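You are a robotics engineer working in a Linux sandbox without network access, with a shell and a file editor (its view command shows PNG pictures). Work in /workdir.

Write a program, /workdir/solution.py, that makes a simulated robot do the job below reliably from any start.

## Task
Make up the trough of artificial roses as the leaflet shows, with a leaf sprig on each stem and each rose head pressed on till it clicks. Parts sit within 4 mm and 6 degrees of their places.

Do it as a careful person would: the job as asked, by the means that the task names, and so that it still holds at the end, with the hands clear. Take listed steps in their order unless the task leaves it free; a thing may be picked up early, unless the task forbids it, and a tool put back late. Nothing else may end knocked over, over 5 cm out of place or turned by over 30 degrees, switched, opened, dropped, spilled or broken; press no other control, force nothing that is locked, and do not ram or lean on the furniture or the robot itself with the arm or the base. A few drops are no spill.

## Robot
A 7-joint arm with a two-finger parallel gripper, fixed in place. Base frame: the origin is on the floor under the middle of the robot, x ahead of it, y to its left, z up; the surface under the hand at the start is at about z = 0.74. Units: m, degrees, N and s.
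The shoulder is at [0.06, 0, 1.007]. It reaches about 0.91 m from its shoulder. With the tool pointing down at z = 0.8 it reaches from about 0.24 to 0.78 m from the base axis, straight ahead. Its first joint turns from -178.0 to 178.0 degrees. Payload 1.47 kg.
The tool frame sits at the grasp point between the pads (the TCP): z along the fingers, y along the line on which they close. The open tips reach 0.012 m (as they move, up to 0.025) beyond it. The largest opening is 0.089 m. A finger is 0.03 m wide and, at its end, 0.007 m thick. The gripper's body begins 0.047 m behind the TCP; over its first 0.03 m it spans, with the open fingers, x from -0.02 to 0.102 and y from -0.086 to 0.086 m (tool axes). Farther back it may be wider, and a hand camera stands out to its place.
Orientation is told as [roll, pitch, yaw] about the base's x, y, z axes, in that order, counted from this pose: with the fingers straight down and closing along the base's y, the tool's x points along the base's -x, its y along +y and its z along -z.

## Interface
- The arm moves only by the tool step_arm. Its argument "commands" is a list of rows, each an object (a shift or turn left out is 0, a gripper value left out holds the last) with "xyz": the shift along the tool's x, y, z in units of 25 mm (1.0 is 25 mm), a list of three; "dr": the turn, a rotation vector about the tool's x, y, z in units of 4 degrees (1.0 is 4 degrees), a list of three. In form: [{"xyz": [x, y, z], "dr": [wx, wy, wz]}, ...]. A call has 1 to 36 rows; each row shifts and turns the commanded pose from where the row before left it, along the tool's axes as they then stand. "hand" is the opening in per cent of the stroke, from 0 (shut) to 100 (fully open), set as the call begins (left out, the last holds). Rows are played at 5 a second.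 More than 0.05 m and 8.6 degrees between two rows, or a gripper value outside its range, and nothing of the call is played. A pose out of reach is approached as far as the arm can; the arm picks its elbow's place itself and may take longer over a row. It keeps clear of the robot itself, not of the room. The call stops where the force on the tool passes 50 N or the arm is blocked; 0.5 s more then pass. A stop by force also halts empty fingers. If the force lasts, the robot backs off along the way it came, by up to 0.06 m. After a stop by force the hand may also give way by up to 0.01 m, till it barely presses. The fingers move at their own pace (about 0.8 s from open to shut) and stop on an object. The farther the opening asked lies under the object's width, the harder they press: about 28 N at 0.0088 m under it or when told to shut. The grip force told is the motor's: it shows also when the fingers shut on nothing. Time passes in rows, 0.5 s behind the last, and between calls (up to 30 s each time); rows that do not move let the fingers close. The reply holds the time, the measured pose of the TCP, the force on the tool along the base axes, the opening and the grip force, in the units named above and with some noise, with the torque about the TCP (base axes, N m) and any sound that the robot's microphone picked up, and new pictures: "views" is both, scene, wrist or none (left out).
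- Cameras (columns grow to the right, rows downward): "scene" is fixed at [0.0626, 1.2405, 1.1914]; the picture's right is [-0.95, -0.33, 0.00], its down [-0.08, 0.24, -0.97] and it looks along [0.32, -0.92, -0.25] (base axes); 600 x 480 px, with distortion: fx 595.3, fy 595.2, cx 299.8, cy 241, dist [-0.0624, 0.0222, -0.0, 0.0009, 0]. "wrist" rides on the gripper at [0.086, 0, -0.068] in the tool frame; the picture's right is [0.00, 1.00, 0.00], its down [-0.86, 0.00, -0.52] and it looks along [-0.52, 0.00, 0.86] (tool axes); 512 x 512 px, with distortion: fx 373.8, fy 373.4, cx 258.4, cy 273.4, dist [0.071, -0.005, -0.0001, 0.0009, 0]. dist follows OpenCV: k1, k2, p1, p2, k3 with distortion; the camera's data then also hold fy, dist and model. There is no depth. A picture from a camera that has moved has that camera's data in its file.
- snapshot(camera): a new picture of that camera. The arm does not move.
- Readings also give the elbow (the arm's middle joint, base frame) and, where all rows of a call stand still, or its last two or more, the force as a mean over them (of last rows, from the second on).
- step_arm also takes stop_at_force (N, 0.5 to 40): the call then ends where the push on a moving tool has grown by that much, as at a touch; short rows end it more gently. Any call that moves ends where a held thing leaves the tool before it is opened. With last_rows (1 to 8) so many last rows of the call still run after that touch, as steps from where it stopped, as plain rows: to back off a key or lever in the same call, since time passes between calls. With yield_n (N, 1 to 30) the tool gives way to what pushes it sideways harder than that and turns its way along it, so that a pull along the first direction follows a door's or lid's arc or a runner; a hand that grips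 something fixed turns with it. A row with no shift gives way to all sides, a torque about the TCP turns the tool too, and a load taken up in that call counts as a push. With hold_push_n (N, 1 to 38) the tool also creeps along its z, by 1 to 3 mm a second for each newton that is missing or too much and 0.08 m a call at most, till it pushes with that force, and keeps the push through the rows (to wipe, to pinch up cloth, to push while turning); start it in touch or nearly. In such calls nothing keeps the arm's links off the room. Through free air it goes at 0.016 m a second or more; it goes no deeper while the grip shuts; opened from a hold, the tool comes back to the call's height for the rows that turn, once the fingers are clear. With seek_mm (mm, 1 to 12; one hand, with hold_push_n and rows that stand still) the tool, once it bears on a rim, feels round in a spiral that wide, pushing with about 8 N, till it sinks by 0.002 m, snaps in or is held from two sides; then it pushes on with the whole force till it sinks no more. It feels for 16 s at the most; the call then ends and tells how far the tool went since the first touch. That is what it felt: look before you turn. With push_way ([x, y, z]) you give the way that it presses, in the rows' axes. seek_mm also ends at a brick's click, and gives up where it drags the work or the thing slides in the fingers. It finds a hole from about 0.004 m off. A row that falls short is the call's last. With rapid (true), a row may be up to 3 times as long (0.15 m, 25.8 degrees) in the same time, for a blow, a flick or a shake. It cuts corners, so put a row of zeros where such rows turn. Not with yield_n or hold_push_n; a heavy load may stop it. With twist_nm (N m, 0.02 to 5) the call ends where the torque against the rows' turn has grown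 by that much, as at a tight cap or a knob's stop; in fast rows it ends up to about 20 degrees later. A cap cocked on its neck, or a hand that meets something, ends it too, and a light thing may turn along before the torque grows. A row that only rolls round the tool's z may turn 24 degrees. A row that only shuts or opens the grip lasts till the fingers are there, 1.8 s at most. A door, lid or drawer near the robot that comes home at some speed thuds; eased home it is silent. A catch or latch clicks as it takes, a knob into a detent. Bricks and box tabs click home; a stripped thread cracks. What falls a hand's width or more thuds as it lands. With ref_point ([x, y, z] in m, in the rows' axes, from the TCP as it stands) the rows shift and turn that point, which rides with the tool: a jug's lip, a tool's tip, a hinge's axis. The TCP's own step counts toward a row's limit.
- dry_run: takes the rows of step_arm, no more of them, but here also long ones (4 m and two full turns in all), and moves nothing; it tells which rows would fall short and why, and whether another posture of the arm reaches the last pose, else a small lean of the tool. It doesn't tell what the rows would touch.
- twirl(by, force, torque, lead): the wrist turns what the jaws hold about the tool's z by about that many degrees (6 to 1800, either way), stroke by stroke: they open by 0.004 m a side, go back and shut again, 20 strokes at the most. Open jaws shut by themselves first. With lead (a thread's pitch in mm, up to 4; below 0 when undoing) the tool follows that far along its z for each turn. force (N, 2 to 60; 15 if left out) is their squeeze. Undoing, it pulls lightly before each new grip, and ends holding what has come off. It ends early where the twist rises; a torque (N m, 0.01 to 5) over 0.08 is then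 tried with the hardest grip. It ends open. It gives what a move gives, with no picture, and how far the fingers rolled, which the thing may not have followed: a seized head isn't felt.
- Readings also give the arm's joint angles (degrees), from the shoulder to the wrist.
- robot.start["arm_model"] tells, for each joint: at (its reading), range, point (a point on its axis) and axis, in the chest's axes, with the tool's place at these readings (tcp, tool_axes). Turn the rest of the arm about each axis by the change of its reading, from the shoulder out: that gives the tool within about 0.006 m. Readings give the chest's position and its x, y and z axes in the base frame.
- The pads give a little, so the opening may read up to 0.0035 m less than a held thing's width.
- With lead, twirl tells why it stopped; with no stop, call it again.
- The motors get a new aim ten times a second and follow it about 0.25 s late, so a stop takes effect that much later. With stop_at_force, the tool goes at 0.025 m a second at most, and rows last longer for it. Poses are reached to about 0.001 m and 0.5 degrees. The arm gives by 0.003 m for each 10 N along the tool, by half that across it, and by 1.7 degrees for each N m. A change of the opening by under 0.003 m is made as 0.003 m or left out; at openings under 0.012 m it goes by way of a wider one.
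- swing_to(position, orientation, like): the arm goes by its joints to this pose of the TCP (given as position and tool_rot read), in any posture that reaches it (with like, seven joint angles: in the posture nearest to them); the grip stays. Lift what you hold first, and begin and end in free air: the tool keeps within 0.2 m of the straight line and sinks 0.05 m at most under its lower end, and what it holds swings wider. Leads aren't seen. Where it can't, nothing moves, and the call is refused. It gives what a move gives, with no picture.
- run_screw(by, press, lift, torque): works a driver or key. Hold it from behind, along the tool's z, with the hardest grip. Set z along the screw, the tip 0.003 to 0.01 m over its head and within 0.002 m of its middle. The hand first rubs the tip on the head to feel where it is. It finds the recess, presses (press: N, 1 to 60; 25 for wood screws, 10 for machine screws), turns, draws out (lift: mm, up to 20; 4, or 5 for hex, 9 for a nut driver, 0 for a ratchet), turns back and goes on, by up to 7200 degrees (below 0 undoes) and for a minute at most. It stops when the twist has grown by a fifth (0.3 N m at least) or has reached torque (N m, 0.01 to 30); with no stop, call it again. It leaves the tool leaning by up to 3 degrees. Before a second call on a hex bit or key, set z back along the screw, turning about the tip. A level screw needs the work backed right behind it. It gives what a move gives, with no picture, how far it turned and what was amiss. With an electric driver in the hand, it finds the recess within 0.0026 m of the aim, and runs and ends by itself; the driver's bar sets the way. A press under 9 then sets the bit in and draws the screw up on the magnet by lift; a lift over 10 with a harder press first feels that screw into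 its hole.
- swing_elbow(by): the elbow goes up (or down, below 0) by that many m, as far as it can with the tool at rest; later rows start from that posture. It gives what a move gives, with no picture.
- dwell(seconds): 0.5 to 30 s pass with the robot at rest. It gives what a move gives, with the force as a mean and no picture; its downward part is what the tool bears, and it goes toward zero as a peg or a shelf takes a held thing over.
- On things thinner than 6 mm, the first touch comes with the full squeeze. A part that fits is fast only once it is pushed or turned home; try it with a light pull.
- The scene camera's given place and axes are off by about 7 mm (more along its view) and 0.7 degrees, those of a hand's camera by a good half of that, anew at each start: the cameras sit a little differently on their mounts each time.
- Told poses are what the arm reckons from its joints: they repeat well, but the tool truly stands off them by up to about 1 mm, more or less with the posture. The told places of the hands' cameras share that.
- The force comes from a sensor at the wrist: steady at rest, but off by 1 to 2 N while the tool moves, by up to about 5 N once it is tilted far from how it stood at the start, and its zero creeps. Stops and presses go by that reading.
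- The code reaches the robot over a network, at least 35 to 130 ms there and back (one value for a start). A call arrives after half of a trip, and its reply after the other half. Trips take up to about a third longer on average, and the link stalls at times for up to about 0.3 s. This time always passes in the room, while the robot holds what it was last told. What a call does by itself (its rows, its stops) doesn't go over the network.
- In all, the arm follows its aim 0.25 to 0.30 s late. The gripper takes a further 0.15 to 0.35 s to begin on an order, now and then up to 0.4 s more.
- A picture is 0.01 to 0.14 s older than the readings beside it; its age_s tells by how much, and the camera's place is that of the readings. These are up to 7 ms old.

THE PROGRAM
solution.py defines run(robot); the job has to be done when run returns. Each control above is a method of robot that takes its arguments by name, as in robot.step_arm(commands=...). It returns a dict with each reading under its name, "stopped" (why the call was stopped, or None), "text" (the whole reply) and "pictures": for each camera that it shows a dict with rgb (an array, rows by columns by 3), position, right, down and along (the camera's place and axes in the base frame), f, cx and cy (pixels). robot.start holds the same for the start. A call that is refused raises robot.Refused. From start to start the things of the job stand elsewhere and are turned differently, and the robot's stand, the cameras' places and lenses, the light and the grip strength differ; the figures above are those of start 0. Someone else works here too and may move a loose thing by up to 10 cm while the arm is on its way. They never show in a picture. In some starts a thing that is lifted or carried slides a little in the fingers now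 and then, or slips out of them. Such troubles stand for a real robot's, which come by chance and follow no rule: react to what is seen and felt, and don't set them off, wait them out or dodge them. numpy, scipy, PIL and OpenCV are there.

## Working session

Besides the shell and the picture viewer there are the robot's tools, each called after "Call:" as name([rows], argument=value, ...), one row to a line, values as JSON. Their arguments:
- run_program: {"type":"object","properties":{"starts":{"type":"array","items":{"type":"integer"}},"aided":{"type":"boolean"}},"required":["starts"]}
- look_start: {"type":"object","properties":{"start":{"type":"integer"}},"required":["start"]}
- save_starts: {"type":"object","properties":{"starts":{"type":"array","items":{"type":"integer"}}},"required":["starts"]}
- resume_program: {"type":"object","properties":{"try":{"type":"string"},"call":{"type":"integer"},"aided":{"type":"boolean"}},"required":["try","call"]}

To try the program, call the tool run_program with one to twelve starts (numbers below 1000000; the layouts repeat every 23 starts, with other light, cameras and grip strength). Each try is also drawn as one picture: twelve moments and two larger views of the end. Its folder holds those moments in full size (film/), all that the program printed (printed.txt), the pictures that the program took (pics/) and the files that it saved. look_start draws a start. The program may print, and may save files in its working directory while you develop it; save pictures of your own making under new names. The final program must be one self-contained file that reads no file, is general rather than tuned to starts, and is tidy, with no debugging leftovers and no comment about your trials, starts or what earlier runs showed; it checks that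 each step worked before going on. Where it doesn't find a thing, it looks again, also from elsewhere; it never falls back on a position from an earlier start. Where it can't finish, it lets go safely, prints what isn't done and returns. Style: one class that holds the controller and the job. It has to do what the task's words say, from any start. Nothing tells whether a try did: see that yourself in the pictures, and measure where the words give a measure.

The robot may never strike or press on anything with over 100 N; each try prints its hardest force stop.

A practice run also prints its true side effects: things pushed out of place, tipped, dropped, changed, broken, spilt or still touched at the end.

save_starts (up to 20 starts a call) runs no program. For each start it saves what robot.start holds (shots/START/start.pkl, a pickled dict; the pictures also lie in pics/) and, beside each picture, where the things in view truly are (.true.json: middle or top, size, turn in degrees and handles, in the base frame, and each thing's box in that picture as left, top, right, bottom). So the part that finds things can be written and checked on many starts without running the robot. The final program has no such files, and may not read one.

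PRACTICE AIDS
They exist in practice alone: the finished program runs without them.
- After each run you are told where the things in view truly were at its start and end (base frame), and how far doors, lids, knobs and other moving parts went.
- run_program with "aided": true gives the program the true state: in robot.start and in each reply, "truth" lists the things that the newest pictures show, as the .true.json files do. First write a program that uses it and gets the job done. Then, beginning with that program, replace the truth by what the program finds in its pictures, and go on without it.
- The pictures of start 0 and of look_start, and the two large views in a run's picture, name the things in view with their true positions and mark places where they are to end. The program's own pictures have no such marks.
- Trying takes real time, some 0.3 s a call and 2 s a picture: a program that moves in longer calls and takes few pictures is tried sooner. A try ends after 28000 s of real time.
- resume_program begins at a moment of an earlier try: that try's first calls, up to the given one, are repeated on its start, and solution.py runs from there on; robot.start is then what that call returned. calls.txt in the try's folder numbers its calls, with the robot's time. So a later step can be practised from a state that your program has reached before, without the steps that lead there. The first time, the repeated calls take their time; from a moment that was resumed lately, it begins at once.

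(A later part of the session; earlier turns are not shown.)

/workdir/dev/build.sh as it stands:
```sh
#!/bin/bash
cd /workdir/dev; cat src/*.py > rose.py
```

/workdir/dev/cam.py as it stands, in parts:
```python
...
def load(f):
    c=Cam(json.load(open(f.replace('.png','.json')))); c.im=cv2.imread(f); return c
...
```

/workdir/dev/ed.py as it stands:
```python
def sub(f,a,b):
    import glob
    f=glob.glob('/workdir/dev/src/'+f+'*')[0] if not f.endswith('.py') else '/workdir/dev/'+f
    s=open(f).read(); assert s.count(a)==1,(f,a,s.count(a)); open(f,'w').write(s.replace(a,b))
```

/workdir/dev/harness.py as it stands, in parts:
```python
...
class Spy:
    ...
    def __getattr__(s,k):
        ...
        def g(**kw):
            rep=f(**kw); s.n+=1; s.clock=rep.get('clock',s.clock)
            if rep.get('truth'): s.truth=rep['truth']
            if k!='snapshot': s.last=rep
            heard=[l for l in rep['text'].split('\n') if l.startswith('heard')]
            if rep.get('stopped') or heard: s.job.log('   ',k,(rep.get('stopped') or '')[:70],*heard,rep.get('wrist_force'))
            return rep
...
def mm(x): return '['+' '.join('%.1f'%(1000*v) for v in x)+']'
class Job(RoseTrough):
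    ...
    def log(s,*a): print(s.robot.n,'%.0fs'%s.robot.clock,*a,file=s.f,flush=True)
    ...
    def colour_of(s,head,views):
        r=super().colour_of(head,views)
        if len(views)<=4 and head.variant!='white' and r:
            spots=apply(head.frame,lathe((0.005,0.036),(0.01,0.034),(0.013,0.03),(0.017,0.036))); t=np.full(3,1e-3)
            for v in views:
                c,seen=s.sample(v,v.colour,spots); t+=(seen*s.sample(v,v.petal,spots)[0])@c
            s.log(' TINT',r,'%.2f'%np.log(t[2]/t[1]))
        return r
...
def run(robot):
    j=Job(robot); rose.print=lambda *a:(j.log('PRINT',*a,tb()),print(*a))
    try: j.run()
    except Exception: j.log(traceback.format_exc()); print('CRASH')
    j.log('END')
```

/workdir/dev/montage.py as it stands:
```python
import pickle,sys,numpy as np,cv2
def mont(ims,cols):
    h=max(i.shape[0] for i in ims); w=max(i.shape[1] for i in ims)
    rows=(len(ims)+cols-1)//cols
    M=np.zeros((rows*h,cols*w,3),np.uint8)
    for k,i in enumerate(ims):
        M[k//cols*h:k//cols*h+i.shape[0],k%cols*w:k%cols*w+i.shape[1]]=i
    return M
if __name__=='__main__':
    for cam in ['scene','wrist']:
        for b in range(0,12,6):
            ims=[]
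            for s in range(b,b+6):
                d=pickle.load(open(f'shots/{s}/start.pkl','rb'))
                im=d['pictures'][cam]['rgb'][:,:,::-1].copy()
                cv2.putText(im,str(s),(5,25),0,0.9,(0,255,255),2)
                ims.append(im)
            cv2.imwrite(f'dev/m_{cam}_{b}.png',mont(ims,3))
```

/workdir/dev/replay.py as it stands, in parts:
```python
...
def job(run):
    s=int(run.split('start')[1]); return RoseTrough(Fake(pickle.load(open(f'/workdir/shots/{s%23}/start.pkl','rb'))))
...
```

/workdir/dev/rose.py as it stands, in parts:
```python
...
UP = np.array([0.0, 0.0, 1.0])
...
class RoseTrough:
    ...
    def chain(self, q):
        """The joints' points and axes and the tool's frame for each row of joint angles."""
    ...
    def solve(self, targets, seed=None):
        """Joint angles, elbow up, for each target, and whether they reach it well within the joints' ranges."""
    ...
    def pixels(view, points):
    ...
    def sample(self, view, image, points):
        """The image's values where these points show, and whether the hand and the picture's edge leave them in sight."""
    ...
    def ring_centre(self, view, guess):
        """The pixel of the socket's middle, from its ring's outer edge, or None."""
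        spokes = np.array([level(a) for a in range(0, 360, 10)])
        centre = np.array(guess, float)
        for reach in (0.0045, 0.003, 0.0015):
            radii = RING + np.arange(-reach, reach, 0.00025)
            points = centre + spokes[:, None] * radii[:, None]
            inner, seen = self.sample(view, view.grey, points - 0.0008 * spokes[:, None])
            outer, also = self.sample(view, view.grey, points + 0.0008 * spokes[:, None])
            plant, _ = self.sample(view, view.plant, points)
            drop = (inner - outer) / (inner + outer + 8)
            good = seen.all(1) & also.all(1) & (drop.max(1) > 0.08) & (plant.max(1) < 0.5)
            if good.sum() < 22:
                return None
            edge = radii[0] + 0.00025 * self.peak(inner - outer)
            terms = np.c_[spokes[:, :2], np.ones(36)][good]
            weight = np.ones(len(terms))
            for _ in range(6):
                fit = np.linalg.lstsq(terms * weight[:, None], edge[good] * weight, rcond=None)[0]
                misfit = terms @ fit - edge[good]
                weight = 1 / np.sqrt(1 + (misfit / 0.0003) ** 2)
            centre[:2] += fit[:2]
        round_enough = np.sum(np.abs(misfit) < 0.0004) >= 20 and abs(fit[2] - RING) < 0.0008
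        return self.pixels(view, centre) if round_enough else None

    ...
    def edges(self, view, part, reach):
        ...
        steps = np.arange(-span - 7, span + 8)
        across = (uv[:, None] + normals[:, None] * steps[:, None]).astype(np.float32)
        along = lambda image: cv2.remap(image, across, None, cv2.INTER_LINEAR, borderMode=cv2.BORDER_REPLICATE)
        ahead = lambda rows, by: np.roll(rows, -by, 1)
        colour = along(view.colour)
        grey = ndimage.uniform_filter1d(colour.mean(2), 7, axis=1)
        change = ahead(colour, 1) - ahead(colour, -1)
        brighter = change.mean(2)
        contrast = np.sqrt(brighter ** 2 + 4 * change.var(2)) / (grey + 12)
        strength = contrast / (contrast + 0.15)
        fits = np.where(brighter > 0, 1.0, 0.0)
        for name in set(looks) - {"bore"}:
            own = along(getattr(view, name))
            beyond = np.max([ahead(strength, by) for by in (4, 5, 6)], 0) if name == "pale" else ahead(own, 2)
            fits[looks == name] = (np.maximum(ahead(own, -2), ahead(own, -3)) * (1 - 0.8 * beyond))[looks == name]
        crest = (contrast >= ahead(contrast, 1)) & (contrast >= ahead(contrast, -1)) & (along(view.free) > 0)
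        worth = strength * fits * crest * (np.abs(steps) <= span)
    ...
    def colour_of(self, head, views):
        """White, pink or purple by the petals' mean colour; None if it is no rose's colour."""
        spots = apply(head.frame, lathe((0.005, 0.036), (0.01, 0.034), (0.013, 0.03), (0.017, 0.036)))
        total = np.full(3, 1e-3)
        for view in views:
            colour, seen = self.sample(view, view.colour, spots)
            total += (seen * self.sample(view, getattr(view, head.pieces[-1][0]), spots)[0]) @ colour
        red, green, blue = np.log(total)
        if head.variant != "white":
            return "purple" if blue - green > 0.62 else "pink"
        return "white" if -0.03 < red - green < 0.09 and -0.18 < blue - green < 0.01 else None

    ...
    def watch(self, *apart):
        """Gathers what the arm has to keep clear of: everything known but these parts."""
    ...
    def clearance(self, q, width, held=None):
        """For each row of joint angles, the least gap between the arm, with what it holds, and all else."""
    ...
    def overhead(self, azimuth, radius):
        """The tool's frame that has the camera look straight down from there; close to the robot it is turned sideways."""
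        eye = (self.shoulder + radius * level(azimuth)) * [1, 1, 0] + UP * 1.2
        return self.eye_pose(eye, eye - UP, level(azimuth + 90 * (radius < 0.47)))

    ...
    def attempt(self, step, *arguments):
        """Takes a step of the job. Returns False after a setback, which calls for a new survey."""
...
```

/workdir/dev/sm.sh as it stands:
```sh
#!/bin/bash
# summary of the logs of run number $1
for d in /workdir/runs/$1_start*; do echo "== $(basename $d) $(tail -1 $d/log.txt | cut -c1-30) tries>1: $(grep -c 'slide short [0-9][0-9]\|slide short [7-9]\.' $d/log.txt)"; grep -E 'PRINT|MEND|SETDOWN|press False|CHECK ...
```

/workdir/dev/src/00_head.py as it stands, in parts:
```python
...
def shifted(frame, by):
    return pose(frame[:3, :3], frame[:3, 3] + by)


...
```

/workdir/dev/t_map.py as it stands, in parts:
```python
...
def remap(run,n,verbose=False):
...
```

Call:
run_program(starts=[0,3,4,5,8,11,12,13,14,15,16,17], aided=true)

```text
start 0: the program did not end by itself; ended at 83 s after 77 calls; force stops 0; side effects: none; picture: runs/016_start0/film.png
truly, at the start (base frame, m): white flower trough middle [0.558, 0.047, 0.777], turned -88.0 degrees; short stem middle [0.479, 0.288, 0.814], turned -87.0 degrees; leaf sprig middle [0.473, -0.054, 0.75], turned -87.0 degrees; medium stem middle [0.54, 0.291, 0.826], turned -87.0 degrees; leaf sprig middle [0.383, -0.044, 0.75], turned -45.0 degrees; long stem middle [0.66, 0.298, 0.839], turned -87.0 degrees; leaf sprig middle [0.361, -0.127, 0.75], turned 16.0 degrees; medium stem middle [0.599, 0.294, 0.826], turned -87.0 degrees; leaf sprig middle [0.395, -0.253, 0.75], turned -142.0 degrees; short stem middle [0.418, 0.285, 0.813], turned -87.0 degrees; white rose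 head middle [0.379, 0.088, 0.762], turned 45.0 degrees; pink rose head middle [0.344, 0.17, 0.762], turned -109.0 degrees; purple rose head middle [0.699, 0.395, 0.762], turned -5.0 degrees; pink rose head middle [0.473, 0.166, 0.762], turned -176.0 degrees; white rose head middle [0.335, 0.394, 0.762], turned 80.0 degrees; leaf peg board middle [0.484, -0.193, 0.752], turned -85.0 degrees
truly, at the end (base frame, m): white flower trough middle [0.558, 0.047, 0.777], turned -88.0 degrees; short stem middle [0.479, 0.288, 0.814], turned -87.0 degrees; leaf sprig middle [0.473, -0.054, 0.75], turned -87.0 degrees; medium stem middle [0.54, 0.291, 0.826], turned -87.0 degrees; leaf sprig middle [0.383, -0.044, 0.75], turned -45.0 degrees; long stem middle [0.66, 0.298, 0.839], turned -87.0 degrees; leaf sprig middle [0.361, -0.127, 0.75], turned 16.0 degrees; medium stem middle [0.599, 0.294, 0.826], turned -87.0 degrees; leaf sprig middle [0.395, -0.253, 0.75], turned -142.0 degrees; short stem middle [0.418, 0.285, 0.813], turned -87.0 degrees; leaf sprig middle [0.662, 0.028, 0.75], turned 151.0 degrees; white rose head middle [0.379, 0.088, 0.762], turned 45.0 degrees; pink rose head middle [0.344, 0.17, 0.762], turned -109.0 degrees; purple rose head middle [0.699, 0.395, 0.762], turned -5.0 degrees; pink rose head middle [0.473, 0.166, 0.762], turned -176.0 degrees; white rose head middle [0.335, 0.394, 0.762], turned 80.0 degrees

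start 3: the program did not end by itself; ended at 76 s after 77 calls; force stops 0; side effects: none; picture: runs/016_start3/film.png
truly, at the start (base frame, m): white flower trough middle [0.5, 0.182, 0.777], turned 150.0 degrees; short stem middle [0.372, 0.35, 0.814], turned -44.0 degrees; leaf sprig middle [0.625, 0.001, 0.754], turned 27.0 degrees; medium stem middle [0.414, 0.393, 0.826], turned -44.0 degrees; leaf sprig middle [0.821, 0.008, 0.75], turned -2.0 degrees; long stem middle [0.497, 0.48, 0.839], turned -44.0 degrees; leaf sprig middle [0.751, 0.145, 0.763], turned 124.0 degrees; medium stem middle [0.455, 0.437, 0.826], turned -44.0 degrees; leaf sprig middle [0.728, 0.287, 0.75], turned 145.0 degrees; short stem middle [0.329, 0.306, 0.813], turned -44.0 degrees; leaf sprig middle [0.643, 0.22, 0.75], turned 136.0 degrees; white rose head middle [0.574, 0.283, 0.762], turned 106.0 degrees; pink rose head middle [0.202, 0.346, 0.762], turned 175.0 degrees; purple rose head middle [0.414, 0.501, 0.776], turned 62.0 degrees; pink rose head middle [0.621, 0.383, 0.762], turned -11.0 degrees; white rose head middle [0.493, 0.585, 0.762], turned -3.0 degrees
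truly, at the end (base frame, m): white flower trough middle [0.5, 0.182, 0.777], turned 150.0 degrees; short stem middle [0.372, 0.35, 0.814], turned -44.0 degrees; leaf sprig middle [0.625, 0.001, 0.754], turned 27.0 degrees; medium stem middle [0.414, 0.393, 0.826], turned -44.0 degrees; leaf sprig middle [0.821, 0.008, 0.75], turned -2.0 degrees; long stem middle [0.497, 0.48, 0.839], turned -44.0 degrees; leaf sprig middle [0.751, 0.145, 0.763], turned 124.0 degrees; medium stem middle [0.455, 0.437, 0.826], turned -44.0 degrees; leaf sprig middle [0.728, 0.287, 0.75], turned 145.0 degrees; short stem middle [0.329, 0.306, 0.813], turned -44.0 degrees; leaf sprig middle [0.643, 0.22, 0.75], turned 136.0 degrees; white rose head middle [0.574, 0.283, 0.762], turned 106.0 degrees; pink rose head middle [0.202, 0.346, 0.762], turned 175.0 degrees; purple rose head middle [0.414, 0.501, 0.776], turned 62.0 degrees; pink rose head middle [0.621, 0.383, 0.762], turned -11.0 degrees; white rose head middle [0.493, 0.585, 0.762], turned -3.0 degrees

start 4: the program did not end by itself; ended at 71 s after 76 calls; force stops 0; side effects: none; picture: runs/016_start4/film.png
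truly, at the start (base frame, m): white flower trough middle [0.565, 0.137, 0.777], turned -89.0 degrees; short stem middle [0.535, 0.379, 0.814], turned -99.0 degrees; leaf sprig middle [0.376, -0.065, 0.75], turned 16.0 degrees; medium stem middle [0.595, 0.369, 0.826], turned -99.0 degrees; leaf sprig middle [0.453, -0.031, 0.752], turned -77.0 degrees; long stem middle [0.713, 0.349, 0.839], turned -99.0 degrees; leaf sprig middle [0.655, 0.004, 0.75], turned 115.0 degrees; medium stem middle [0.654, 0.359, 0.826], turned -99.0 degrees; leaf sprig middle [0.643, -0.097, 0.764], turned -32.0 degrees; short stem middle [0.475, 0.39, 0.813], turned -99.0 degrees; leaf sprig middle [0.442, 0.102, 0.75], turned 94.0 degrees; white rose head middle [0.723, 0.46, 0.762], turned 122.0 degrees; pink rose head middle [0.359, 0.509, 0.762], turned 55.0 degrees; purple rose head middle [0.505, 0.476, 0.776], turned -163.0 degrees; pink rose head middle [0.67, 0.209, 0.762], turned 148.0 degrees; white rose head middle [0.38, 0.2, 0.762], turned -59.0 degrees
truly, at the end (base frame, m): white flower trough middle [0.565, 0.137, 0.777], turned -89.0 degrees; short stem middle [0.535, 0.379, 0.814], turned -99.0 degrees; leaf sprig middle [0.376, -0.065, 0.75], turned 16.0 degrees; medium stem middle [0.595, 0.369, 0.826], turned -99.0 degrees; leaf sprig middle [0.453, -0.031, 0.752], turned -77.0 degrees; long stem middle [0.713, 0.349, 0.839], turned -99.0 degrees; leaf sprig middle [0.655, 0.004, 0.75], turned 115.0 degrees; medium stem middle [0.654, 0.359, 0.826], turned -99.0 degrees; leaf sprig middle [0.643, -0.097, 0.764], turned -32.0 degrees; short stem middle [0.475, 0.39, 0.813], turned -99.0 degrees; leaf sprig middle [0.442, 0.102, 0.75], turned 94.0 degrees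; white rose head middle [0.723, 0.46, 0.762], turned 122.0 degrees; pink rose head middle [0.359, 0.509, 0.762], turned 55.0 degrees; purple rose head middle [0.505, 0.476, 0.776], turned -163.0 degrees; pink rose head middle [0.67, 0.209, 0.762], turned 148.0 degrees; white rose head middle [0.38, 0.2, 0.762], turned -59.0 degrees

start 5: the simulator could not run this start; take another

start 8: the program ran to its end; ended at 1124 s after 765 calls; force stops 0; side effects: none; picture: runs/016_start8/film.png
truly, at the start (base frame, m): white flower trough middle [0.295, 0.332, 0.777], turned -38.0 degrees; short stem middle [0.191, 0.522, 0.814], turned -45.0 degrees; leaf sprig middle [0.437, 0.376, 0.75], turned -83.0 degrees; medium stem middle [0.234, 0.565, 0.826], turned -45.0 degrees; leaf sprig middle [0.504, 0.462, 0.75], turned -102.0 degrees; long stem middle [0.32, 0.65, 0.839], turned -45.0 degrees; leaf sprig middle [0.495, 0.273, 0.751], turned 149.0 degrees; medium stem middle [0.277, 0.607, 0.826], turned -45.0 degrees; leaf sprig middle [0.566, 0.353, 0.75], turned 57.0 degrees; short stem middle [0.147, 0.479, 0.813], turned -45.0 degrees; leaf sprig middle [0.677, 0.33, 0.75], turned 53.0 degrees; white rose head middle [0.395, 0.495, 0.762], turned 96.0 degrees; pink rose head middle [0.036, 0.478, 0.762], turned -68.0 degrees; purple rose head middle [0.36, 0.602, 0.762], turned -154.0 degrees; pink rose head middle [0.315, 0.539, 0.762], turned -131.0 degrees; white rose head middle [0.443, 0.555, 0.762], turned 121.0 degrees
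truly, at the end (base frame, m): white flower trough middle [0.295, 0.332, 0.777], turned -38.0 degrees; short stem middle [0.184, 0.417, 0.841], turned -52.0 degrees; leaf sprig middle [0.239, 0.374, 0.886], turned -130.0 degrees; medium stem middle [0.239, 0.374, 0.854], turned -72.0 degrees; leaf sprig middle [0.405, 0.246, 0.861], turned -130.0 degrees; long stem middle [0.295, 0.331, 0.866], turned -52.0 degrees; leaf sprig middle [0.183, 0.416, 0.861], turned -127.0 degrees; medium stem middle [0.351, 0.289, 0.854], turned -68.0 degrees; leaf sprig middle [0.35, 0.289, 0.886], turned 52.0 degrees; short stem middle [0.406, 0.246, 0.841], turned -77.0 degrees; leaf sprig middle [0.295, 0.331, 0.911], turned 53.0 degrees; white rose head middle [0.406, 0.246, 0.919], turned 73.0 degrees; pink rose head middle [0.24, 0.374, 0.944], turned -91.0 degrees; purple rose head middle [0.295, 0.331, 0.969], turned -161.0 degrees; pink rose head middle [0.351, 0.289, 0.944], turned -154.0 degrees; white rose head middle [0.184, 0.417, 0.919], turned 144.0 degrees
the trough is made up

start 11: the program ran to its end; ended at 1153 s after 772 calls; force stops 0; side effects: none; picture: runs/016_start11/film.png
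truly, at the start (base frame, m): white flower trough middle [0.433, 0.377, 0.777], turned -45.0 degrees; short stem middle [0.227, 0.487, 0.814], turned -45.0 degrees; leaf sprig middle [0.407, 0.151, 0.75], turned 92.0 degrees; medium stem middle [0.27, 0.529, 0.826], turned -45.0 degrees; leaf sprig middle [0.608, 0.121, 0.751], turned 144.0 degrees; long stem middle [0.355, 0.614, 0.839], turned -45.0 degrees; leaf sprig middle [0.496, 0.187, 0.751], turned 143.0 degrees; medium stem middle [0.312, 0.572, 0.826], turned -45.0 degrees; leaf sprig middle [0.645, 0.263, 0.764], turned -46.0 degrees; short stem middle [0.182, 0.444, 0.813], turned -45.0 degrees; leaf sprig middle [0.368, 0.286, 0.75], turned -79.0 degrees; white rose head middle [0.38, 0.704, 0.762], turned -1.0 degrees; pink rose head middle [0.231, 0.305, 0.762], turned -95.0 degrees; purple rose head middle [0.226, 0.409, 0.762], turned 44.0 degrees; pink rose head middle [0.489, 0.545, 0.762], turned 111.0 degrees; white rose head middle [0.2, 0.591, 0.776], turned 117.0 degrees
truly, at the end (base frame, m): white flower trough middle [0.433, 0.377, 0.777], turned -45.0 degrees; short stem middle [0.532, 0.278, 0.841], turned -90.0 degrees; leaf sprig middle [0.531, 0.278, 0.861], turned 46.0 degrees; medium stem middle [0.482, 0.327, 0.854], turned -75.0 degrees; leaf sprig middle [0.334, 0.477, 0.861], turned -133.0 degrees; long stem middle [0.433, 0.377, 0.866], turned -76.0 degrees; leaf sprig middle [0.483, 0.327, 0.886], turned -134.0 degrees; medium stem middle [0.384, 0.427, 0.854], turned -61.0 degrees; leaf sprig middle [0.433, 0.377, 0.911], turned -135.0 degrees; short stem middle [0.334, 0.476, 0.841], turned -60.0 degrees; leaf sprig middle [0.383, 0.427, 0.886], turned -135.0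 degrees; white rose head middle [0.532, 0.278, 0.919], turned -31.0 degrees; pink rose head middle [0.384, 0.426, 0.944], turned -96.0 degrees; purple rose head middle [0.433, 0.377, 0.969], turned 14.0 degrees; pink rose head middle [0.483, 0.327, 0.944], turned 97.0 degrees; white rose head middle [0.334, 0.476, 0.919], turned 103.0 degrees
the trough is made up

start 12: the simulator could not run this start; take another

start 13: the program did not end by itself; ended at 177 s after 79 calls; force stops 0; side effects: none; picture: runs/016_start13/film.png
truly, at the start (base frame, m): white flower trough middle [0.349, 0.458, 0.777], turned 155.0 degrees; short stem middle [0.156, 0.558, 0.814], turned -45.0 degrees; leaf sprig middle [0.511, 0.127, 0.75], turned -118.0 degrees; medium stem middle [0.199, 0.6, 0.826], turned -45.0 degrees; leaf sprig middle [0.356, 0.203, 0.75], turned -54.0 degrees; long stem middle [0.284, 0.685, 0.839], turned -45.0 degrees; leaf sprig middle [0.61, 0.381, 0.764], turned 107.0 degrees; medium stem middle [0.241, 0.643, 0.826], turned -45.0 degrees; leaf sprig middle [0.273, 0.308, 0.75], turned -29.0 degrees; short stem middle [0.112, 0.515, 0.813], turned -45.0 degrees; leaf sprig middle [0.556, 0.249, 0.752], turned -136.0 degrees; white rose head middle [0.382, 0.629, 0.762], turned -26.0 degrees; pink rose head middle [0.045, 0.609, 0.762], turned -165.0 degrees; purple rose head middle [0.13, 0.657, 0.776], turned 29.0 degrees; pink rose head middle [0.27, 0.791, 0.776], turned 20.0 degrees; white rose head middle [0.179, 0.722, 0.776], turned 20.0 degrees
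truly, at the end (base frame, m): white flower trough middle [0.349, 0.458, 0.777], turned 155.0 degrees; short stem middle [0.156, 0.558, 0.814], turned -45.0 degrees; leaf sprig middle [0.511, 0.127, 0.75], turned -118.0 degrees; medium stem middle [0.199, 0.6, 0.826], turned -45.0 degrees; leaf sprig middle [0.356, 0.203, 0.75], turned -54.0 degrees; long stem middle [0.284, 0.685, 0.839], turned -45.0 degrees; leaf sprig middle [0.61, 0.381, 0.764], turned 107.0 degrees; medium stem middle [0.241, 0.643, 0.826], turned -45.0 degrees; leaf sprig middle [0.273, 0.308, 0.75], turned -29.0 degrees; short stem middle [0.112, 0.515, 0.813], turned -45.0 degrees; leaf sprig middle [0.556, 0.249, 0.752], turned -136.0 degrees; white rose head middle [0.382, 0.629, 0.762], turned -26.0 degrees; pink rose head middle [0.045, 0.609, 0.762], turned -165.0 degrees; purple rose head middle [0.13, 0.657, 0.776], turned 29.0 degrees; pink rose head middle [0.27, 0.791, 0.776], turned 20.0 degrees; white rose head middle [0.179, 0.722, 0.776], turned 20.0 degrees

start 14: the program ran to its end; ended at 2158 s after 1682 calls; force stops 0; side effects: none; picture: runs/016_start14/film.png
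truly, at the start (base frame, m): white flower trough middle [0.234, 0.489, 0.777], turned 39.0 degrees; short stem middle [0.116, 0.511, 0.814], turned -46.0 degrees; leaf sprig middle [0.41, 0.393, 0.75], turned 47.0 degrees; medium stem middle [0.159, 0.553, 0.826], turned -46.0 degrees; leaf sprig middle [0.357, 0.268, 0.75], turned -34.0 degrees; long stem middle [0.246, 0.636, 0.839], turned -46.0 degrees; leaf sprig middle [0.643, 0.365, 0.75], turned -123.0 degrees; medium stem middle [0.202, 0.595, 0.826], turned -46.0 degrees; leaf sprig middle [0.313, 0.152, 0.75], turned 140.0 degrees; short stem middle [0.071, 0.469, 0.813], turned -46.0 degrees; leaf sprig middle [0.5, 0.381, 0.75], turned -45.0 degrees; white rose head middle [0.241, 0.76, 0.762], turned -65.0 degrees; pink rose head middle [0.212, 0.287, 0.762], turned -48.0 degrees; purple rose head middle [0.052, 0.571, 0.776], turned 29.0 degrees; pink rose head middle [0.156, 0.662, 0.776], turned 41.0 degrees; white rose head middle [0.099, 0.608, 0.776], turned 109.0 degrees
truly, at the end (base frame, m): white flower trough middle [0.234, 0.489, 0.777], turned 39.0 degrees; short stem middle [0.116, 0.511, 0.814], turned -46.0 degrees; leaf sprig middle [0.41, 0.393, 0.75], turned 47.0 degrees; medium stem middle [0.159, 0.553, 0.826], turned -46.0 degrees; leaf sprig middle [0.357, 0.268, 0.75], turned -34.0 degrees; long stem middle [0.246, 0.636, 0.839], turned -46.0 degrees; leaf sprig middle [0.643, 0.365, 0.75], turned -123.0 degrees; medium stem middle [0.202, 0.595, 0.826], turned -46.0 degrees; leaf sprig middle [0.313, 0.152, 0.75], turned 140.0 degrees; short stem middle [0.071, 0.469, 0.813], turned -46.0 degrees; leaf sprig middle [0.5, 0.381, 0.75], turned -45.0 degrees; white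 rose head middle [0.241, 0.76, 0.762], turned -65.0 degrees; pink rose head middle [0.212, 0.287, 0.762], turned -48.0 degrees; purple rose head middle [0.052, 0.571, 0.776], turned 29.0 degrees; pink rose head middle [0.156, 0.662, 0.776], turned 41.0 degrees; white rose head middle [0.099, 0.608, 0.776], turned 109.0 degrees
 moved
a move was refused: it found no way there; nothing moved
a move was refused: it found no way there; nothing moved
a move was refused: it found no way there; nothing moved
a move was refused: it found no way there; nothing moved
a move was refused: it found no way there; nothing moved
a move was refused: it found no way there; nothing moved
a move was refused: it found no way there; nothing moved
a move was refused: it found no way there; nothing moved
a move was refused: it found no way there; nothing moved
a move was refused: it found no way there; nothing moved
a move was refused: it found no way there; nothing moved
a move was refused: it found no way there; nothing moved
a move was refused: it found no way there; nothing moved
a move was refused: it found no way there; nothing moved
a move was refused: it found no way there; nothing moved
a move was refused: it found no way there; nothing moved
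a move was refused: it found no way there; nothing moved
a move was refused: it found no way there; nothing moved
a move was refused: it found no way there; nothing moved
a move was refused: it found no way there; nothing moved
a move was refused: it found no way there; nothing moved
a move was refused: it found no way there; nothing moved
a move was refused: it found no way there; nothing moved
a move was refused: it found no way there; nothing moved
a move was refused: it found no way there; nothing moved
a move was refused: it found no way there; nothing moved
a move was refused: it found no way there; nothing moved
a move was refused: it found no way there; nothing moved
a move was refused: it found no way there; nothing moved
a move was refused: it found no way there; nothing moved
a move was refused: it found no way there; nothing moved
a move was refused: it found no way there; nothing moved
a move was refused: it found no way there; nothing moved
a move was refused: it found no way there; nothing moved
not done: the short stem at socket 1
not done: the short stem at socket 5
not done: the medium stem at socket 2
not done: the medium stem at socket 4
not done: the long stem at socket 3
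not done: the leaf sprig at socket 1
not done: the leaf sprig at socket 5
not done: the leaf sprig at socket 2
not done: the leaf sprig at socket 4
not done: the leaf sprig at socket 3
not done: the white head at socket 1
not done: the white head at socket 5
not done: the pink head at socket 2
not done: the pink head at socket 4
not done: the purple head at socket 3

start 15: the simulator could not run this start; take another

start 16: the simulator could not run this start; take another

start 17: the program ran to its end; ended at 1078 s after 790 calls; force stops 0; side effects: none; picture: runs/016_start17/film.png
truly, at the start (base frame, m): white flower trough middle [0.548, 0.089, 0.777], turned -88.0 degrees; short stem middle [0.428, 0.305, 0.814], turned -89.0 degrees; leaf sprig middle [0.365, 0.216, 0.75], turned 128.0 degrees; medium stem middle [0.489, 0.306, 0.826], turned -89.0 degrees; leaf sprig middle [0.375, -0.044, 0.75], turned 16.0 degrees; long stem middle [0.609, 0.309, 0.839], turned -89.0 degrees; leaf sprig middle [0.409, -0.203, 0.75], turned -103.0 degrees; medium stem middle [0.549, 0.308, 0.826], turned -89.0 degrees; leaf sprig middle [0.656, 0.057, 0.75], turned -150.0 degrees; short stem middle [0.367, 0.305, 0.813], turned -89.0 degrees; leaf sprig middle [0.673, -0.1, 0.75], turned -95.0 degrees; white rose head middle [0.647, 0.385, 0.776], turned 141.0 degrees; pink rose head middle [0.343, 0.402, 0.762], turned 4.0 degrees; purple rose head middle [0.445, 0.094, 0.762], turned 58.0 degrees; pink rose head middle [0.448, 0.239, 0.762], turned -59.0 degrees; white rose head middle [0.544, 0.431, 0.762], turned -64.0 degrees
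truly, at the end (base frame, m): white flower trough middle [0.548, 0.089, 0.777], turned -88.0 degrees; short stem middle [0.552, -0.051, 0.841], turned -123.0 degrees; leaf sprig middle [0.545, 0.159, 0.886], turned -178.0 degrees; medium stem middle [0.549, 0.019, 0.854], turned -118.0 degrees; leaf sprig middle [0.552, -0.05, 0.861], turned 2.0 degrees; long stem middle [0.548, 0.089, 0.866], turned -102.0 degrees; leaf sprig middle [0.543, 0.23, 0.861], turned 2.0 degrees; medium stem middle [0.545, 0.159, 0.854], turned -102.0 degrees; leaf sprig middle [0.549, 0.019, 0.886], turned -177.0 degrees; short stem middle [0.544, 0.229, 0.841], turned -96.0 degrees; leaf sprig middle [0.547, 0.09, 0.911], turned -177.0 degrees; white rose head middle [0.544, 0.229, 0.919], turned 127.0 degrees; pink rose head middle [0.545, 0.159, 0.944], turned -43.0 degrees; purple rose head middle [0.548, 0.089, 0.969], turned 104.0 degrees; pink rose head middle [0.549, 0.019, 0.944], turned -118.0 degrees; white rose head middle [0.552, -0.051, 0.919], turned -122.0 degrees
the trough is made up
```

```bash
cd /workdir; ls runs | grep 016; for s in 0 3 4 13; do echo "== $s"; ls runs/016_start$s | head -12 | tr '\n' ' '; echo; tail -3 runs/016_start$s/log.txt | cut -c1-200; tail -5 runs/016_start$s/printed.txt; tail -2 runs/016_start$s/calls.txt | cut -c1-200; done; echo; head -12 runs/016_start14/log.txt | cut -c1-220; free -m
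```

```text
016_start0
016_start11
016_start12
016_start13
016_start14
016_start15
016_start16
016_start17
016_start3
016_start4
016_start5
016_start8
== 0
calls.txt film film.png log.txt pics printed.txt s0077_map.pkl solution.py 
76 82.9 s swing_to
77 83.0 s snapshot
== 3
calls.txt film film.png log.txt pics printed.txt solution.py 
76 75.2 s swing_to
77 76.2 s snapshot
== 4
calls.txt film film.png log.txt pics printed.txt solution.py 
75 71.0 s swing_to
76 71.1 s snapshot
== 13
calls.txt film film.png log.txt pics printed.txt solution.py 
78 176.6 s swing_to
79 177.0 s snapshot

27 29s PRINT a move was refused: it found no way there; nothing moved  @_answer<call<g<swing<travel<look_from
58 70s PRINT a move was refused: it found no way there; nothing moved  @_answer<call<g<swing<travel<look_from
85 176s PRINT a move was refused: it found no way there; nothing moved  @_answer<call<g<swing<travel<look_from
116 278s PRINT a move was refused: it found no way there; nothing moved  @_answer<call<g<swing<travel<look_from
143 314s PRINT a move was refused: it found no way there; nothing moved  @_answer<call<g<swing<travel<look_from
175 353s PRINT a move was refused: it found no way there; nothing moved  @_answer<call<g<swing<travel<look_from
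202 387s PRINT a move was refused: it found no way there; nothing moved  @_answer<call<g<swing<travel<look_from
233 425s PRINT a move was refused: it found no way there; nothing moved  @_answer<call<g<swing<travel<look_from
260 460s PRINT a move was refused: it found no way there; nothing moved  @_answer<call<g<swing<travel<look_from
291 496s PRINT a move was refused: it found no way there; nothing moved  @_answer<call<g<swing<travel<look_from
319 532s PRINT a move was refused: it found no way there; nothing moved  @_answer<call<g<swing<travel<look_from
350 572s PRINT a move was refused: it found no way there; nothing moved  @_answer<call<g<swing<travel<look_from
               total        used        free      shared  buff/cache   available
Mem:            3984         307        3742          13         117        3677
Swap:              0           0           0
```

```bash
cd /workdir; dev/sm.sh 016 160 4; cat dev/replay.py dev/t_map.py
```

```text
== 016_start0  tries>1: 0
== 016_start11 772 1153s END tries>1: 5
== 016_start12  tries>1: 0
== 016_start13  tries>1: 0
== 016_start14 1612 2158s END tries>1: 0
27 29s PRINT a move was refused: it found no way there; nothing moved  @_answer<call<g<swing<travel<look_from
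58 70s PRINT a move was refused: it found no way there; nothing moved  @_answer<call<g<swing<travel<look_from
85 176s PRINT a move was refused: it found no way there; nothing moved  @_answer<call<g<swing<travel<look_from
116 278s PRINT a move was refused: it found no way there; nothing moved  @_answer<call<g<swing<travel<look_from
== 016_start15  tries>1: 0
== 016_start16  tries>1: 0
== 016_start17 790 1078s END tries>1: 2
358 543s MEND leaf sprig 4
== 016_start3  tries>1: 0
== 016_start4  tries>1: 0
== 016_start5  tries>1: 0
== 016_start8 765 1123s END tries>1: 5
import json,glob,os,pickle,numpy as np,cv2,time,sys
from rose import *
from data import save,overlay
class Fake:
    def __init__(s,start): s.start=start
    def snapshot(s,camera): return {'pictures':{'wrist':s.pic}}
def pics(run,a,b):
    out=[]
    for f in sorted(glob.glob(f'/workdir/runs/{run}/pics/*_wrist.json')):
        n=int(os.path.basename(f).split('_')[0])
        if a<=n<=b:
            d=json.load(open(f)); d['rgb']=cv2.imread(f[:-4]+'png')[:,:,::-1].copy(); d['n']=n; out.append(d)
    return sorted(out,key=lambda d:d['n'])
def job(run):
    s=int(run.split('start')[1]); return RoseTrough(Fake(pickle.load(open(f'/workdir/shots/{s%23}/start.pkl','rb'))))
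def views(j,run,a,b,width=.07):
    V=[]; j.width=width
    for p in pics(run,a,b):
        j.robot.pic=p; v=j.look(); v.n=p['n']; V.append(v)
    return V
def first(run,end,n=21):
    j=job(run); V=views(j,run,1,end); j.set_balance(V); j.trough=j.find_trough(V[-n-6:-6]); j.fit_trough(V,calibrate=True)
    return j,[v for v in V if abs(v.told[2,3]-1.2)<.01][-n:]
def state(run,n):
    f=sorted(glob.glob(f'/workdir/runs/{run}/s{n:04d}*.pkl'))[0]
    j=RoseTrough.__new__(RoseTrough); d=pickle.load(open(f,'rb')); V=d.pop('views',None); vars(j).update(d); j.watch()
    if V:
        for v in V: j.develop(v)
    return j,V
from replay import *
import re
def truth(run):
    s=int(run.split('start')[1])%23; T={}
    for f in glob.glob(f'/workdir/shots/{s}/pics/*.true.json'):
        for t in json.load(open(f)): T[(t['name'],tuple(t['centre']))]=t
    return list(T.values())
def remap(run,n,verbose=False):
    j=RoseTrough.__new__(RoseTrough); d=pickle.load(open(f'/workdir/runs/{run}/s{n:04d}_map.pkl','rb')); V=d.pop('views'); vars(j).update(d)
    for v in V: j.develop(v)
    f=f'/tmp/c_{run}_{n}.npy'
    if not os.path.exists(f): np.save(f,j.surfaces(V))
    C=np.load(f); j.surfaces=lambda v:C
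    if verbose:
        o=j.sprig_along
        def sa(v,b):
            p=o(v,b); print('  seed',len(v),b[:3,3].round(3),b[:3,0].round(2),middle(p).round(3),'b%.2f'%p.borne,round(angle(p.frame[:3,2],UP))); return p
        j.sprig_along=sa
    j.map_out(V); return j,V
if __name__=='__main__':
    for n in sys.argv[2:]:
        t=time.time(); j,V=remap(sys.argv[1],int(n),len(sys.argv)==3)
        print(n,'%.0fs'%(time.time()-t),[(p.kind[:2],*(100*middle(p)).round().astype(int).tolist(),round(p.borne,2),round(angle(p.frame[:3,2],UP))) for p in j.loose if p.kind!='head'])
```

```bash
cd /workdir; sed -n 1,30p runs/016_start14/calls.txt | cut -c1-100 | tail -8; ls runs/016_start14/pics | head -30 | tr '\n' ' '; python3 - <<'E'
import json,glob,numpy as np
for f in sorted(glob.glob('/workdir/runs/016_start14/pics/*_wrist.json'))[:16]:
    d=json.load(open(f)); p=np.array(d['position']); print(f[-14:-11],p.round(2),'az %.0f r %.2f'%(np.degrees(np.arctan2(p[1],p[0]-.06)),np.hypot(p[0]-.06,p[1])))
E
```

```text
23 25.3 s snapshot
24 27.1 s step_arm
25 27.2 s snapshot
26 29.3 s step_arm
27 29.4 s snapshot
28 31.3 s step_arm
29 31.4 s snapshot
30 32.9 s swing_to
000_scene.json 000_scene.png 000_wrist.json 000_wrist.png 003_scene.json 003_scene.png 006_wrist.json 006_wrist.png 009_wrist.json 009_wrist.png 012_wrist.json 012_wrist.png 015_wrist.json 015_wrist.png 017_wrist.json 017_wrist.png 019_wrist.json 019_wrist.png 022_wrist.json 022_wrist.png 024_wrist.json 024_wrist.png 026_wrist.json 026_wrist.png 029_wrist.json 029_wrist.png 031_wrist.json 031_wrist.png 034_scene.json 034_scene.png 000 [0.3  0.36 1.1 ] az 56 r 0.43
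006 [0.3  0.46 1.2 ] az 62 r 0.52
009 [0.35 0.55 1.2 ] az 62 r 0.62
012 [0.73 0.13 1.2 ] az 11 r 0.68
015 [0.67 0.3  1.2 ] az 26 r 0.68
017 [0.57 0.44 1.2 ] az 41 r 0.68
019 [0.44 0.56 1.2 ] az 56 r 0.68
022 [0.28 0.64 1.2 ] az 71 r 0.68
024 [0.11 0.68 1.2 ] az 86 r 0.68
026 [-0.07  0.67  1.2 ] az 101 r 0.68
029 [-0.24  0.61  1.2 ] az 116 r 0.68
031 [-0.39  0.51  1.2 ] az 131 r 0.68
038 [0.31 0.46 1.2 ] az 62 r 0.52
041 [0.35 0.55 1.2 ] az 62 r 0.62
044 [0.78 0.16 1.2 ] az 13 r 0.74
047 [0.73 0.32 1.2 ] az 26 r 0.74
```

```bash
cd /workdir/dev; grep -n "view\.colour\|view\.grey\|\.plant\|\.olive\|\.petal\|\.wood\|\.pale\|getattr(view\|self\.sample(\|remap" src/*.py | cut -c1-210; grep -n "colour\|grey\|plant" data.py harness.py | cut -c1-160; cat ed.py
```

```text
src/30_cam.py:17:        view.colour = view.rgb.astype(np.float32) * self.balance
src/30_cam.py:18:        view.grey = view.colour.mean(2)
src/30_cam.py:19:        red, green, blue = np.moveaxis(np.log(cv2.GaussianBlur(view.colour, (0, 0), 0.7) + 6), 2, 0)
src/30_cam.py:21:        view.plant = ramp(green - red + (green - blue) / 2, 0.19, 0.32) * ramp(green - blue, 0.14, 0.28)
src/30_cam.py:22:        view.olive = ramp(green - blue, 0.04, 0.14) * ramp(green - red, -0.1, -0.03)
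src/30_cam.py:23:        view.petal = ramp(red - green, 0.15, 0.4) * ramp(blue - green, 0.0, 0.12)
src/30_cam.py:24:        view.wood = ramp(red - green, 0.07, 0.13) * ramp(green - blue, 0.12, 0.2)
src/30_cam.py:25:        view.pale = (1 - view.plant) * (1 - view.petal)
src/30_cam.py:32:        in_hand = moved(view, self.mount @ self.camera_error, free=np.zeros(view.grey.shape, np.uint8))
src/40_trough.py:9:        values = cv2.remap(image, flat, None, cv2.INTER_LINEAR, borderMode=cv2.BORDER_REPLICATE)
src/40_trough.py:10:        seen = cv2.remap(view.free, flat, None, cv2.INTER_NEAREST).ravel()[:count] > 0
src/40_trough.py:24:        light, seen = self.sample(view, np.log(view.grey + 6), points)
src/40_trough.py:25:        foam, _ = self.sample(view, view.olive, points)
src/40_trough.py:64:            inner, seen = self.sample(view, view.grey, points - 0.0008 * spokes[:, None])
src/40_trough.py:65:            outer, also = self.sample(view, view.grey, points + 0.0008 * spokes[:, None])
src/40_trough.py:66:            plant, _ = self.sample(view, view.plant, points)
src/50_fit.py:44:        along = lambda image: cv2.remap(image, across, None, cv2.INTER_LINEAR, borderMode=cv2.BORDER_REPLICATE)
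src/50_fit.py:46:        colour = along(view.colour)
src/50_fit.py:54:            own = along(getattr(view, name))
src/60_scene.py:13:            picture, free = self.sample(view, cv2.GaussianBlur(np.uint8(255 * np.sqrt(view.rgb / 255)), (0, 0), 0.7), plane)
src/60_scene.py:58:            pixels = np.argwhere((getattr(view, looks) > 0.5) & (view.free > 0))[:, ::-1]
src/60_scene.py:70:            values, seen = self.sample(view, getattr(view, looks), points)
src/65_find.py:74:            colour, seen = self.sample(view, view.colour, spots)
src/65_find.py:75:            total += (seen * self.sample(view, getattr(view, head.pieces[-1][0]), spots)[0]) @ colour
src/65_find.py:122:                    part = examine([view for view in views if self.sample(view, view.grey, at)[1]], seed)
src/75_look.py:44:        spots = self.on_level(room, np.vstack([np.argwhere(room.plant + room.petal > 0.5)[:, ::-1], [0, 0]]), TABLE + 0.03) - self.shoulder
data.py:21:    im=cv2.warpAffine(v.colour,M,(size,size),flags=cv2.INTER_CUBIC); im=(255*np.clip(im/max(60,np.percentile(im,99)),0,1)**.7).astype(np.uint8)
harness.py:47:    def colour_of(s,head,views):
harness.py:48:        r=super().colour_of(head,views)
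harness.py:52:                c,seen=s.sample(v,v.colour,spots); t+=(seen*s.sample(v,v.petal,spots)[0])@c
def sub(f,a,b):
    import glob
    f=glob.glob('/workdir/dev/src/'+f+'*')[0] if not f.endswith('.py') else '/workdir/dev/'+f
    s=open(f).read(); assert s.count(a)==1,(f,a,s.count(a)); open(f,'w').write(s.replace(a,b))
```

```bash
cd /workdir/dev; cp -r src src_v2; python3 - <<'E'
from ed import sub
sub('30','''        view.colour = view.rgb.astype(np.float32) * self.balance
        view.grey = view.colour.mean(2)
        red, green, blue = np.moveaxis(np.log(cv2.GaussianBlur(view.colour, (0, 0), 0.7) + 6), 2, 0)
        ramp = lambda x, low, high: np.clip((x - low) / (high - low), 0, 1)
        view.plant = ramp(green - red + (green - blue) / 2, 0.19, 0.32) * ramp(green - blue, 0.14, 0.28)
        view.olive = ramp(green - blue, 0.04, 0.14) * ramp(green - red, -0.1, -0.03)
        view.petal = ramp(red - green, 0.15, 0.4) * ramp(blue - green, 0.0, 0.12)
        view.wood = ramp(red - green, 0.07, 0.13) * ramp(green - blue, 0.12, 0.2)
        view.pale = (1 - view.plant) * (1 - view.petal)
        return view
''','''        red, green, blue = np.moveaxis(np.log(cv2.GaussianBlur(view.rgb * self.balance, (0, 0), 0.7) + 6), 2, 0)
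        ramp = lambda x, low, high: np.clip((x - low) / (high - low), 0, 1)
        plant = ramp(green - red + (green - blue) / 2, 0.19, 0.32) * ramp(green - blue, 0.14, 0.28)
        petal = ramp(red - green, 0.15, 0.4) * ramp(blue - green, 0.0, 0.12)
        maps = {"plant": plant, "petal": petal, "pale": (1 - plant) * (1 - petal), "grey": view.rgb.mean(2) / 255,
                "olive": ramp(green - blue, 0.04, 0.14) * ramp(green - red, -0.1, -0.03),
                "wood": ramp(red - green, 0.07, 0.13) * ramp(green - blue, 0.12, 0.2)}
        vars(view).update({name: np.uint8(255 * values + 0.5) for name, values in maps.items()})
        return view

    @staticmethod
    def lookup(image, uv):
        """The image's values, from 0 to 1, at these pixels."""
        return cv2.remap(image, uv, None, cv2.INTER_LINEAR, borderMode=cv2.BORDER_REPLICATE) / np.float32(255)
''')
sub('40','values = cv2.remap(image, flat, None, cv2.INTER_LINEAR, borderMode=cv2.BORDER_REPLICATE)','values = self.lookup(image, flat)')
sub('40','''        light, seen = self.sample(view, np.log(view.grey + 6), points)
        foam, _ = self.sample(view, view.olive, points)
''','''        grey, seen = self.sample(view, view.grey, points)
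        light, foam = np.log(grey + 0.024), self.sample(view, view.olive, points)[0]
''')
sub('40','(inner + outer + 8)','(inner + outer + 0.03)')
sub('50','along = lambda image: cv2.remap(image, across, None, cv2.INTER_LINEAR, borderMode=cv2.BORDER_REPLICATE)','along = lambda image: self.lookup(image, across)')
sub('50','along(view.colour)','along(view.rgb) * self.balance')
sub('50','(grey + 12)','(grey + 0.047)')
sub('60','''            picture, free = self.sample(view, cv2.GaussianBlur(np.uint8(255 * np.sqrt(view.rgb / 255)), (0, 0), 0.7), plane)
            pictures.append(cv2.copyMakeBorder(picture, 0,''','''            picture, free = self.sample(view, cv2.GaussianBlur(view.rgb, (0, 0), 0.7), plane)
            pictures.append(cv2.copyMakeBorder(np.uint8(255 * np.sqrt(picture)), 0,''')
sub('60','(getattr(view, looks) > 0.5)','(getattr(view, looks) > 127)')
sub('65','self.sample(view, view.colour, spots)','self.sample(view, view.rgb, spots)')
sub('65','np.log(total)','np.log(total * self.balance)')
sub('65','np.full(3, 1e-3)','np.full(3, 1e-6)')
sub('75','np.argwhere(room.plant + room.petal > 0.5)','np.argwhere(room.pale < 128)')
sub('data.py','v.colour','v.rgb*j.balance')
sub('harness.py',"c,seen=s.sample(v,v.colour,spots);","c,seen=s.sample(v,v.rgb,spots); c=c*s.balance;")
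sub('harness.py',"t=np.full(3,1e-3)","t=np.full(3,1e-6)")
sub('harness.py',"""            rep=f(**kw); s.n+=1;""","""            try: rep=f(**kw)
            except s.Refused as e: s.job.log('REFUSED',k,e,'q',s.job.q.round(0),str(kw)[:200]); raise
            s.n+=1;""")
sub('harness.py',"j.log('END')","j.log('END',__import__('resource').getrusage(0).ru_maxrss//1024,'MB')")
E
./build.sh; sed -n 15,25p data.py | cut -c1-150; python3 /tmp/mem.py; cat > /tmp/r14.py <<'E'
import sys; sys.path.insert(0,'/workdir/dev')
from replay import *
j=job('016_start14'); j.watch()
for az in (101,116,131):
  for r in (.68,.58,.48):
    q,ok=j.solve(j.overhead(az,r)); print(az,r,q[0].round(0),ok,j.clearance(q,.07))
print(j.limits)
E
python3 /tmp/r14.py
```

```text
    ims=[np.dstack([i]*3) if i.ndim==2 else i for i in ims]
    cv2.imwrite(f'/workdir/dev/{name}.png',mont(ims,cols)[:,:,::-1])
def overlay(j,v,part,zoom=None,size=300,half=None,reach=.0012):
    c=j.pixels(v,middle(part)); sc=v.lens[0,0]/np.linalg.norm(middle(part)-v.frame[:3,3])
    half=half or {'stem':.07,'sprig':.05,'head':.035}[part.kind]; z=size/(2*half*sc)
    M=np.array([[z,0,size/2-z*c[0]],[0,z,size/2-z*c[1]]])
    im=cv2.warpAffine(v.rgb*j.balance,M,(size,size),flags=cv2.INTER_CUBIC); im=(255*np.clip(im/max(60,np.percentile(im,99)),0,1)**.7).astype(np.uint8)
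    e=j.edges(v,part,reach)
    if e:
        for p,w,o in zip(j.pixels(v,e.points),e.worth,e.offset):
            q=(M@[*p,1]*16).astype(int); cv2.circle(im,tuple(map(int,q)),14,(255,255,0) if w>.5 and abs(o)<1+.0007*e.scale else (255,0,0),-1,cv2.LINE_
import 92 MB 0.5s
views 27 184 MB 0.7s
find_trough 243 MB 2.8s
surfaces 243 MB 6.6s
leaflets 243 MB 6.7s
carve 243 MB 7.0s
map 273 MB 22.3s
101 0.68 [101.   9.   0.  97.  -0.  43.  -0.] [ True] [0.02]
101 0.58 [101. -10.   0. 119.  -0.  40.  -0.] [ True] [0.02]
101 0.48 [101. -30.   0. 136.  -0.  43.  -0.] [ True] [0.02]
116 0.68 [116.   9.   0.  97.  -0.  43.  -0.] [ True] [0.02]
116 0.58 [116. -10.   0. 119.  -0.  40.  -0.] [ True] [0.02]
116 0.48 [116. -30.   0. 136.  -0.  43.  -0.] [ True] [0.02]
131 0.68 [131.   9.   0.  97.  -0.  43.  -0.] [ True] [0.02]
131 0.58 [131. -10.   0. 119.  -0.  40.  -0.] [ True] [0.02]
131 0.48 [131. -30.   0. 136.  -0.  43.  -0.] [ True] [0.02]
[[-175.  175.]
 [-116.  118.]
 [-175.  175.]
 [  -3.  181.]
 [-175.  175.]
 [ -95.  178.]
 [-175.  175.]]
```

```bash
cd /workdir; cp solution.py dev/stub.py; cat > solution.py <<'E'
import sys
sys.path.insert(0,'/workdir/dev')
from harness import *
class J(Job):
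    def look(s):
        s.log('q',s.q.round(0),'cl',s.clearance(s.q,s.width).round(3),'fk',mm(s.chain(s.q)[2][0,:3,3]-s.tool[:3,3])); return super().look()
def run(robot):
    j=J(robot)
    j.attempt(j.line, shifted(j.aim, UP * max(0.0, 1.12 - j.aim[2, 3])))
    j.attempt(j.survey)
E
```

```text
(no output)
```

Call:
run_program(starts=[14], aided=true)

```text
start 14: the program ran to its end; ended at 30 s after 28 calls; force stops 0; side effects: none; picture: runs/017_start14/film.png
truly, at the start (base frame, m): white flower trough middle [0.234, 0.489, 0.777], turned 39.0 degrees; short stem middle [0.116, 0.511, 0.814], turned -46.0 degrees; leaf sprig middle [0.41, 0.393, 0.75], turned 47.0 degrees; medium stem middle [0.159, 0.553, 0.826], turned -46.0 degrees; leaf sprig middle [0.357, 0.268, 0.75], turned -34.0 degrees; long stem middle [0.246, 0.636, 0.839], turned -46.0 degrees; leaf sprig middle [0.643, 0.365, 0.75], turned -123.0 degrees; medium stem middle [0.202, 0.595, 0.826], turned -46.0 degrees; leaf sprig middle [0.313, 0.152, 0.75], turned 140.0 degrees; short stem middle [0.071, 0.469, 0.813], turned -46.0 degrees; leaf sprig middle [0.5, 0.381, 0.75], turned -45.0 degrees; white rose head middle [0.241, 0.76, 0.762], turned -65.0 degrees; pink rose head middle [0.212, 0.287, 0.762], turned -48.0 degrees; purple rose head middle [0.052, 0.571, 0.776], turned 29.0 degrees; pink rose head middle [0.156, 0.662, 0.776], turned 41.0 degrees; white rose head middle [0.099, 0.608, 0.776], turned 109.0 degrees
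truly, at the end (base frame, m): white flower trough middle [0.234, 0.489, 0.777], turned 39.0 degrees; short stem middle [0.116, 0.511, 0.814], turned -46.0 degrees; leaf sprig middle [0.41, 0.393, 0.75], turned 47.0 degrees; medium stem middle [0.159, 0.553, 0.826], turned -46.0 degrees; leaf sprig middle [0.357, 0.268, 0.75], turned -34.0 degrees; long stem middle [0.246, 0.636, 0.839], turned -46.0 degrees; leaf sprig middle [0.643, 0.365, 0.75], turned -123.0 degrees; medium stem middle [0.202, 0.595, 0.826], turned -46.0 degrees; leaf sprig middle [0.313, 0.152, 0.75], turned 140.0 degrees; short stem middle [0.071, 0.469, 0.813], turned -46.0 degrees; leaf sprig middle [0.5, 0.381, 0.75], turned -45.0 degrees; white rose head middle [0.241, 0.76, 0.762], turned -65.0 degrees; pink rose head middle [0.212, 0.287, 0.762], turned -48.0 degrees; purple rose head middle [0.052, 0.571, 0.776], turned 29.0 degrees; pink rose head middle [0.156, 0.662, 0.776], turned 41.0 degrees; white rose head middle [0.099, 0.608, 0.776], turned 109.0 degrees
a move was refused: it found no way there; nothing moved
```

```bash
cd /workdir; cp dev/stub.py solution.py; cat runs/017_start14/log.txt | cut -c1-330
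```

```text
5 7s q [ 60. -22.   2. 130.   1.  41.  -1.] cl [0.02] fk [-0.4 0.7 0.0]
7 8s q [ 59.  -3.   3. 111.   0.  41.  -0.] cl [0.02] fk [0.1 0.2 -0.4]
10 13s q [11.  9. -0. 97.  0. 43.  0.] cl [0.02] fk [0.2 -0.4 0.0]
12 16s q [19.  9.  7. 97. -2. 43.  1.] cl [0.02] fk [-0.2 0.5 -0.6]
14 18s q [28.  9. 14. 97. -4. 43.  2.] cl [0.02] fk [-0.5 0.2 0.4]
16 20s q [36. 10. 22. 97. -6. 43.  3.] cl [0.02] fk [0.5 -0.4 -0.6]
18 22s q [44. 10. 29. 97. -8. 43.  5.] cl [0.02] fk [-0.4 0.2 -0.5]
20 24s q [ 53.  11.  36.  97. -10.  44.   6.] cl [0.02] fk [-0.8 -0.1 -0.2]
22 26s q [ 62.  12.  43.  96. -13.  44.   8.] cl [0.02] fk [-0.5 -0.1 -0.5]
24 28s q [ 72.  13.  49.  96. -16.  45.  10.] cl [0.02] fk [0.1 0.2 -0.5]
26 30s q [ 71.  21.  70.  95. -30.  48.  18.] cl [0.02] fk [-0.2 -0.0 -0.2]
27 30s REFUSED swing_to it found no way there; nothing moved q [ 71.  21.  70.  95. -30.  48.  18.] {'position': [-0.3645247843438797, 0.386885958274522, 1.093482935341772], 'orientation': [0.3362977247802935, 28.633394202674165, -45.73008192807968], 'like': [116.36077866235301, -2.724080054408777, 
```

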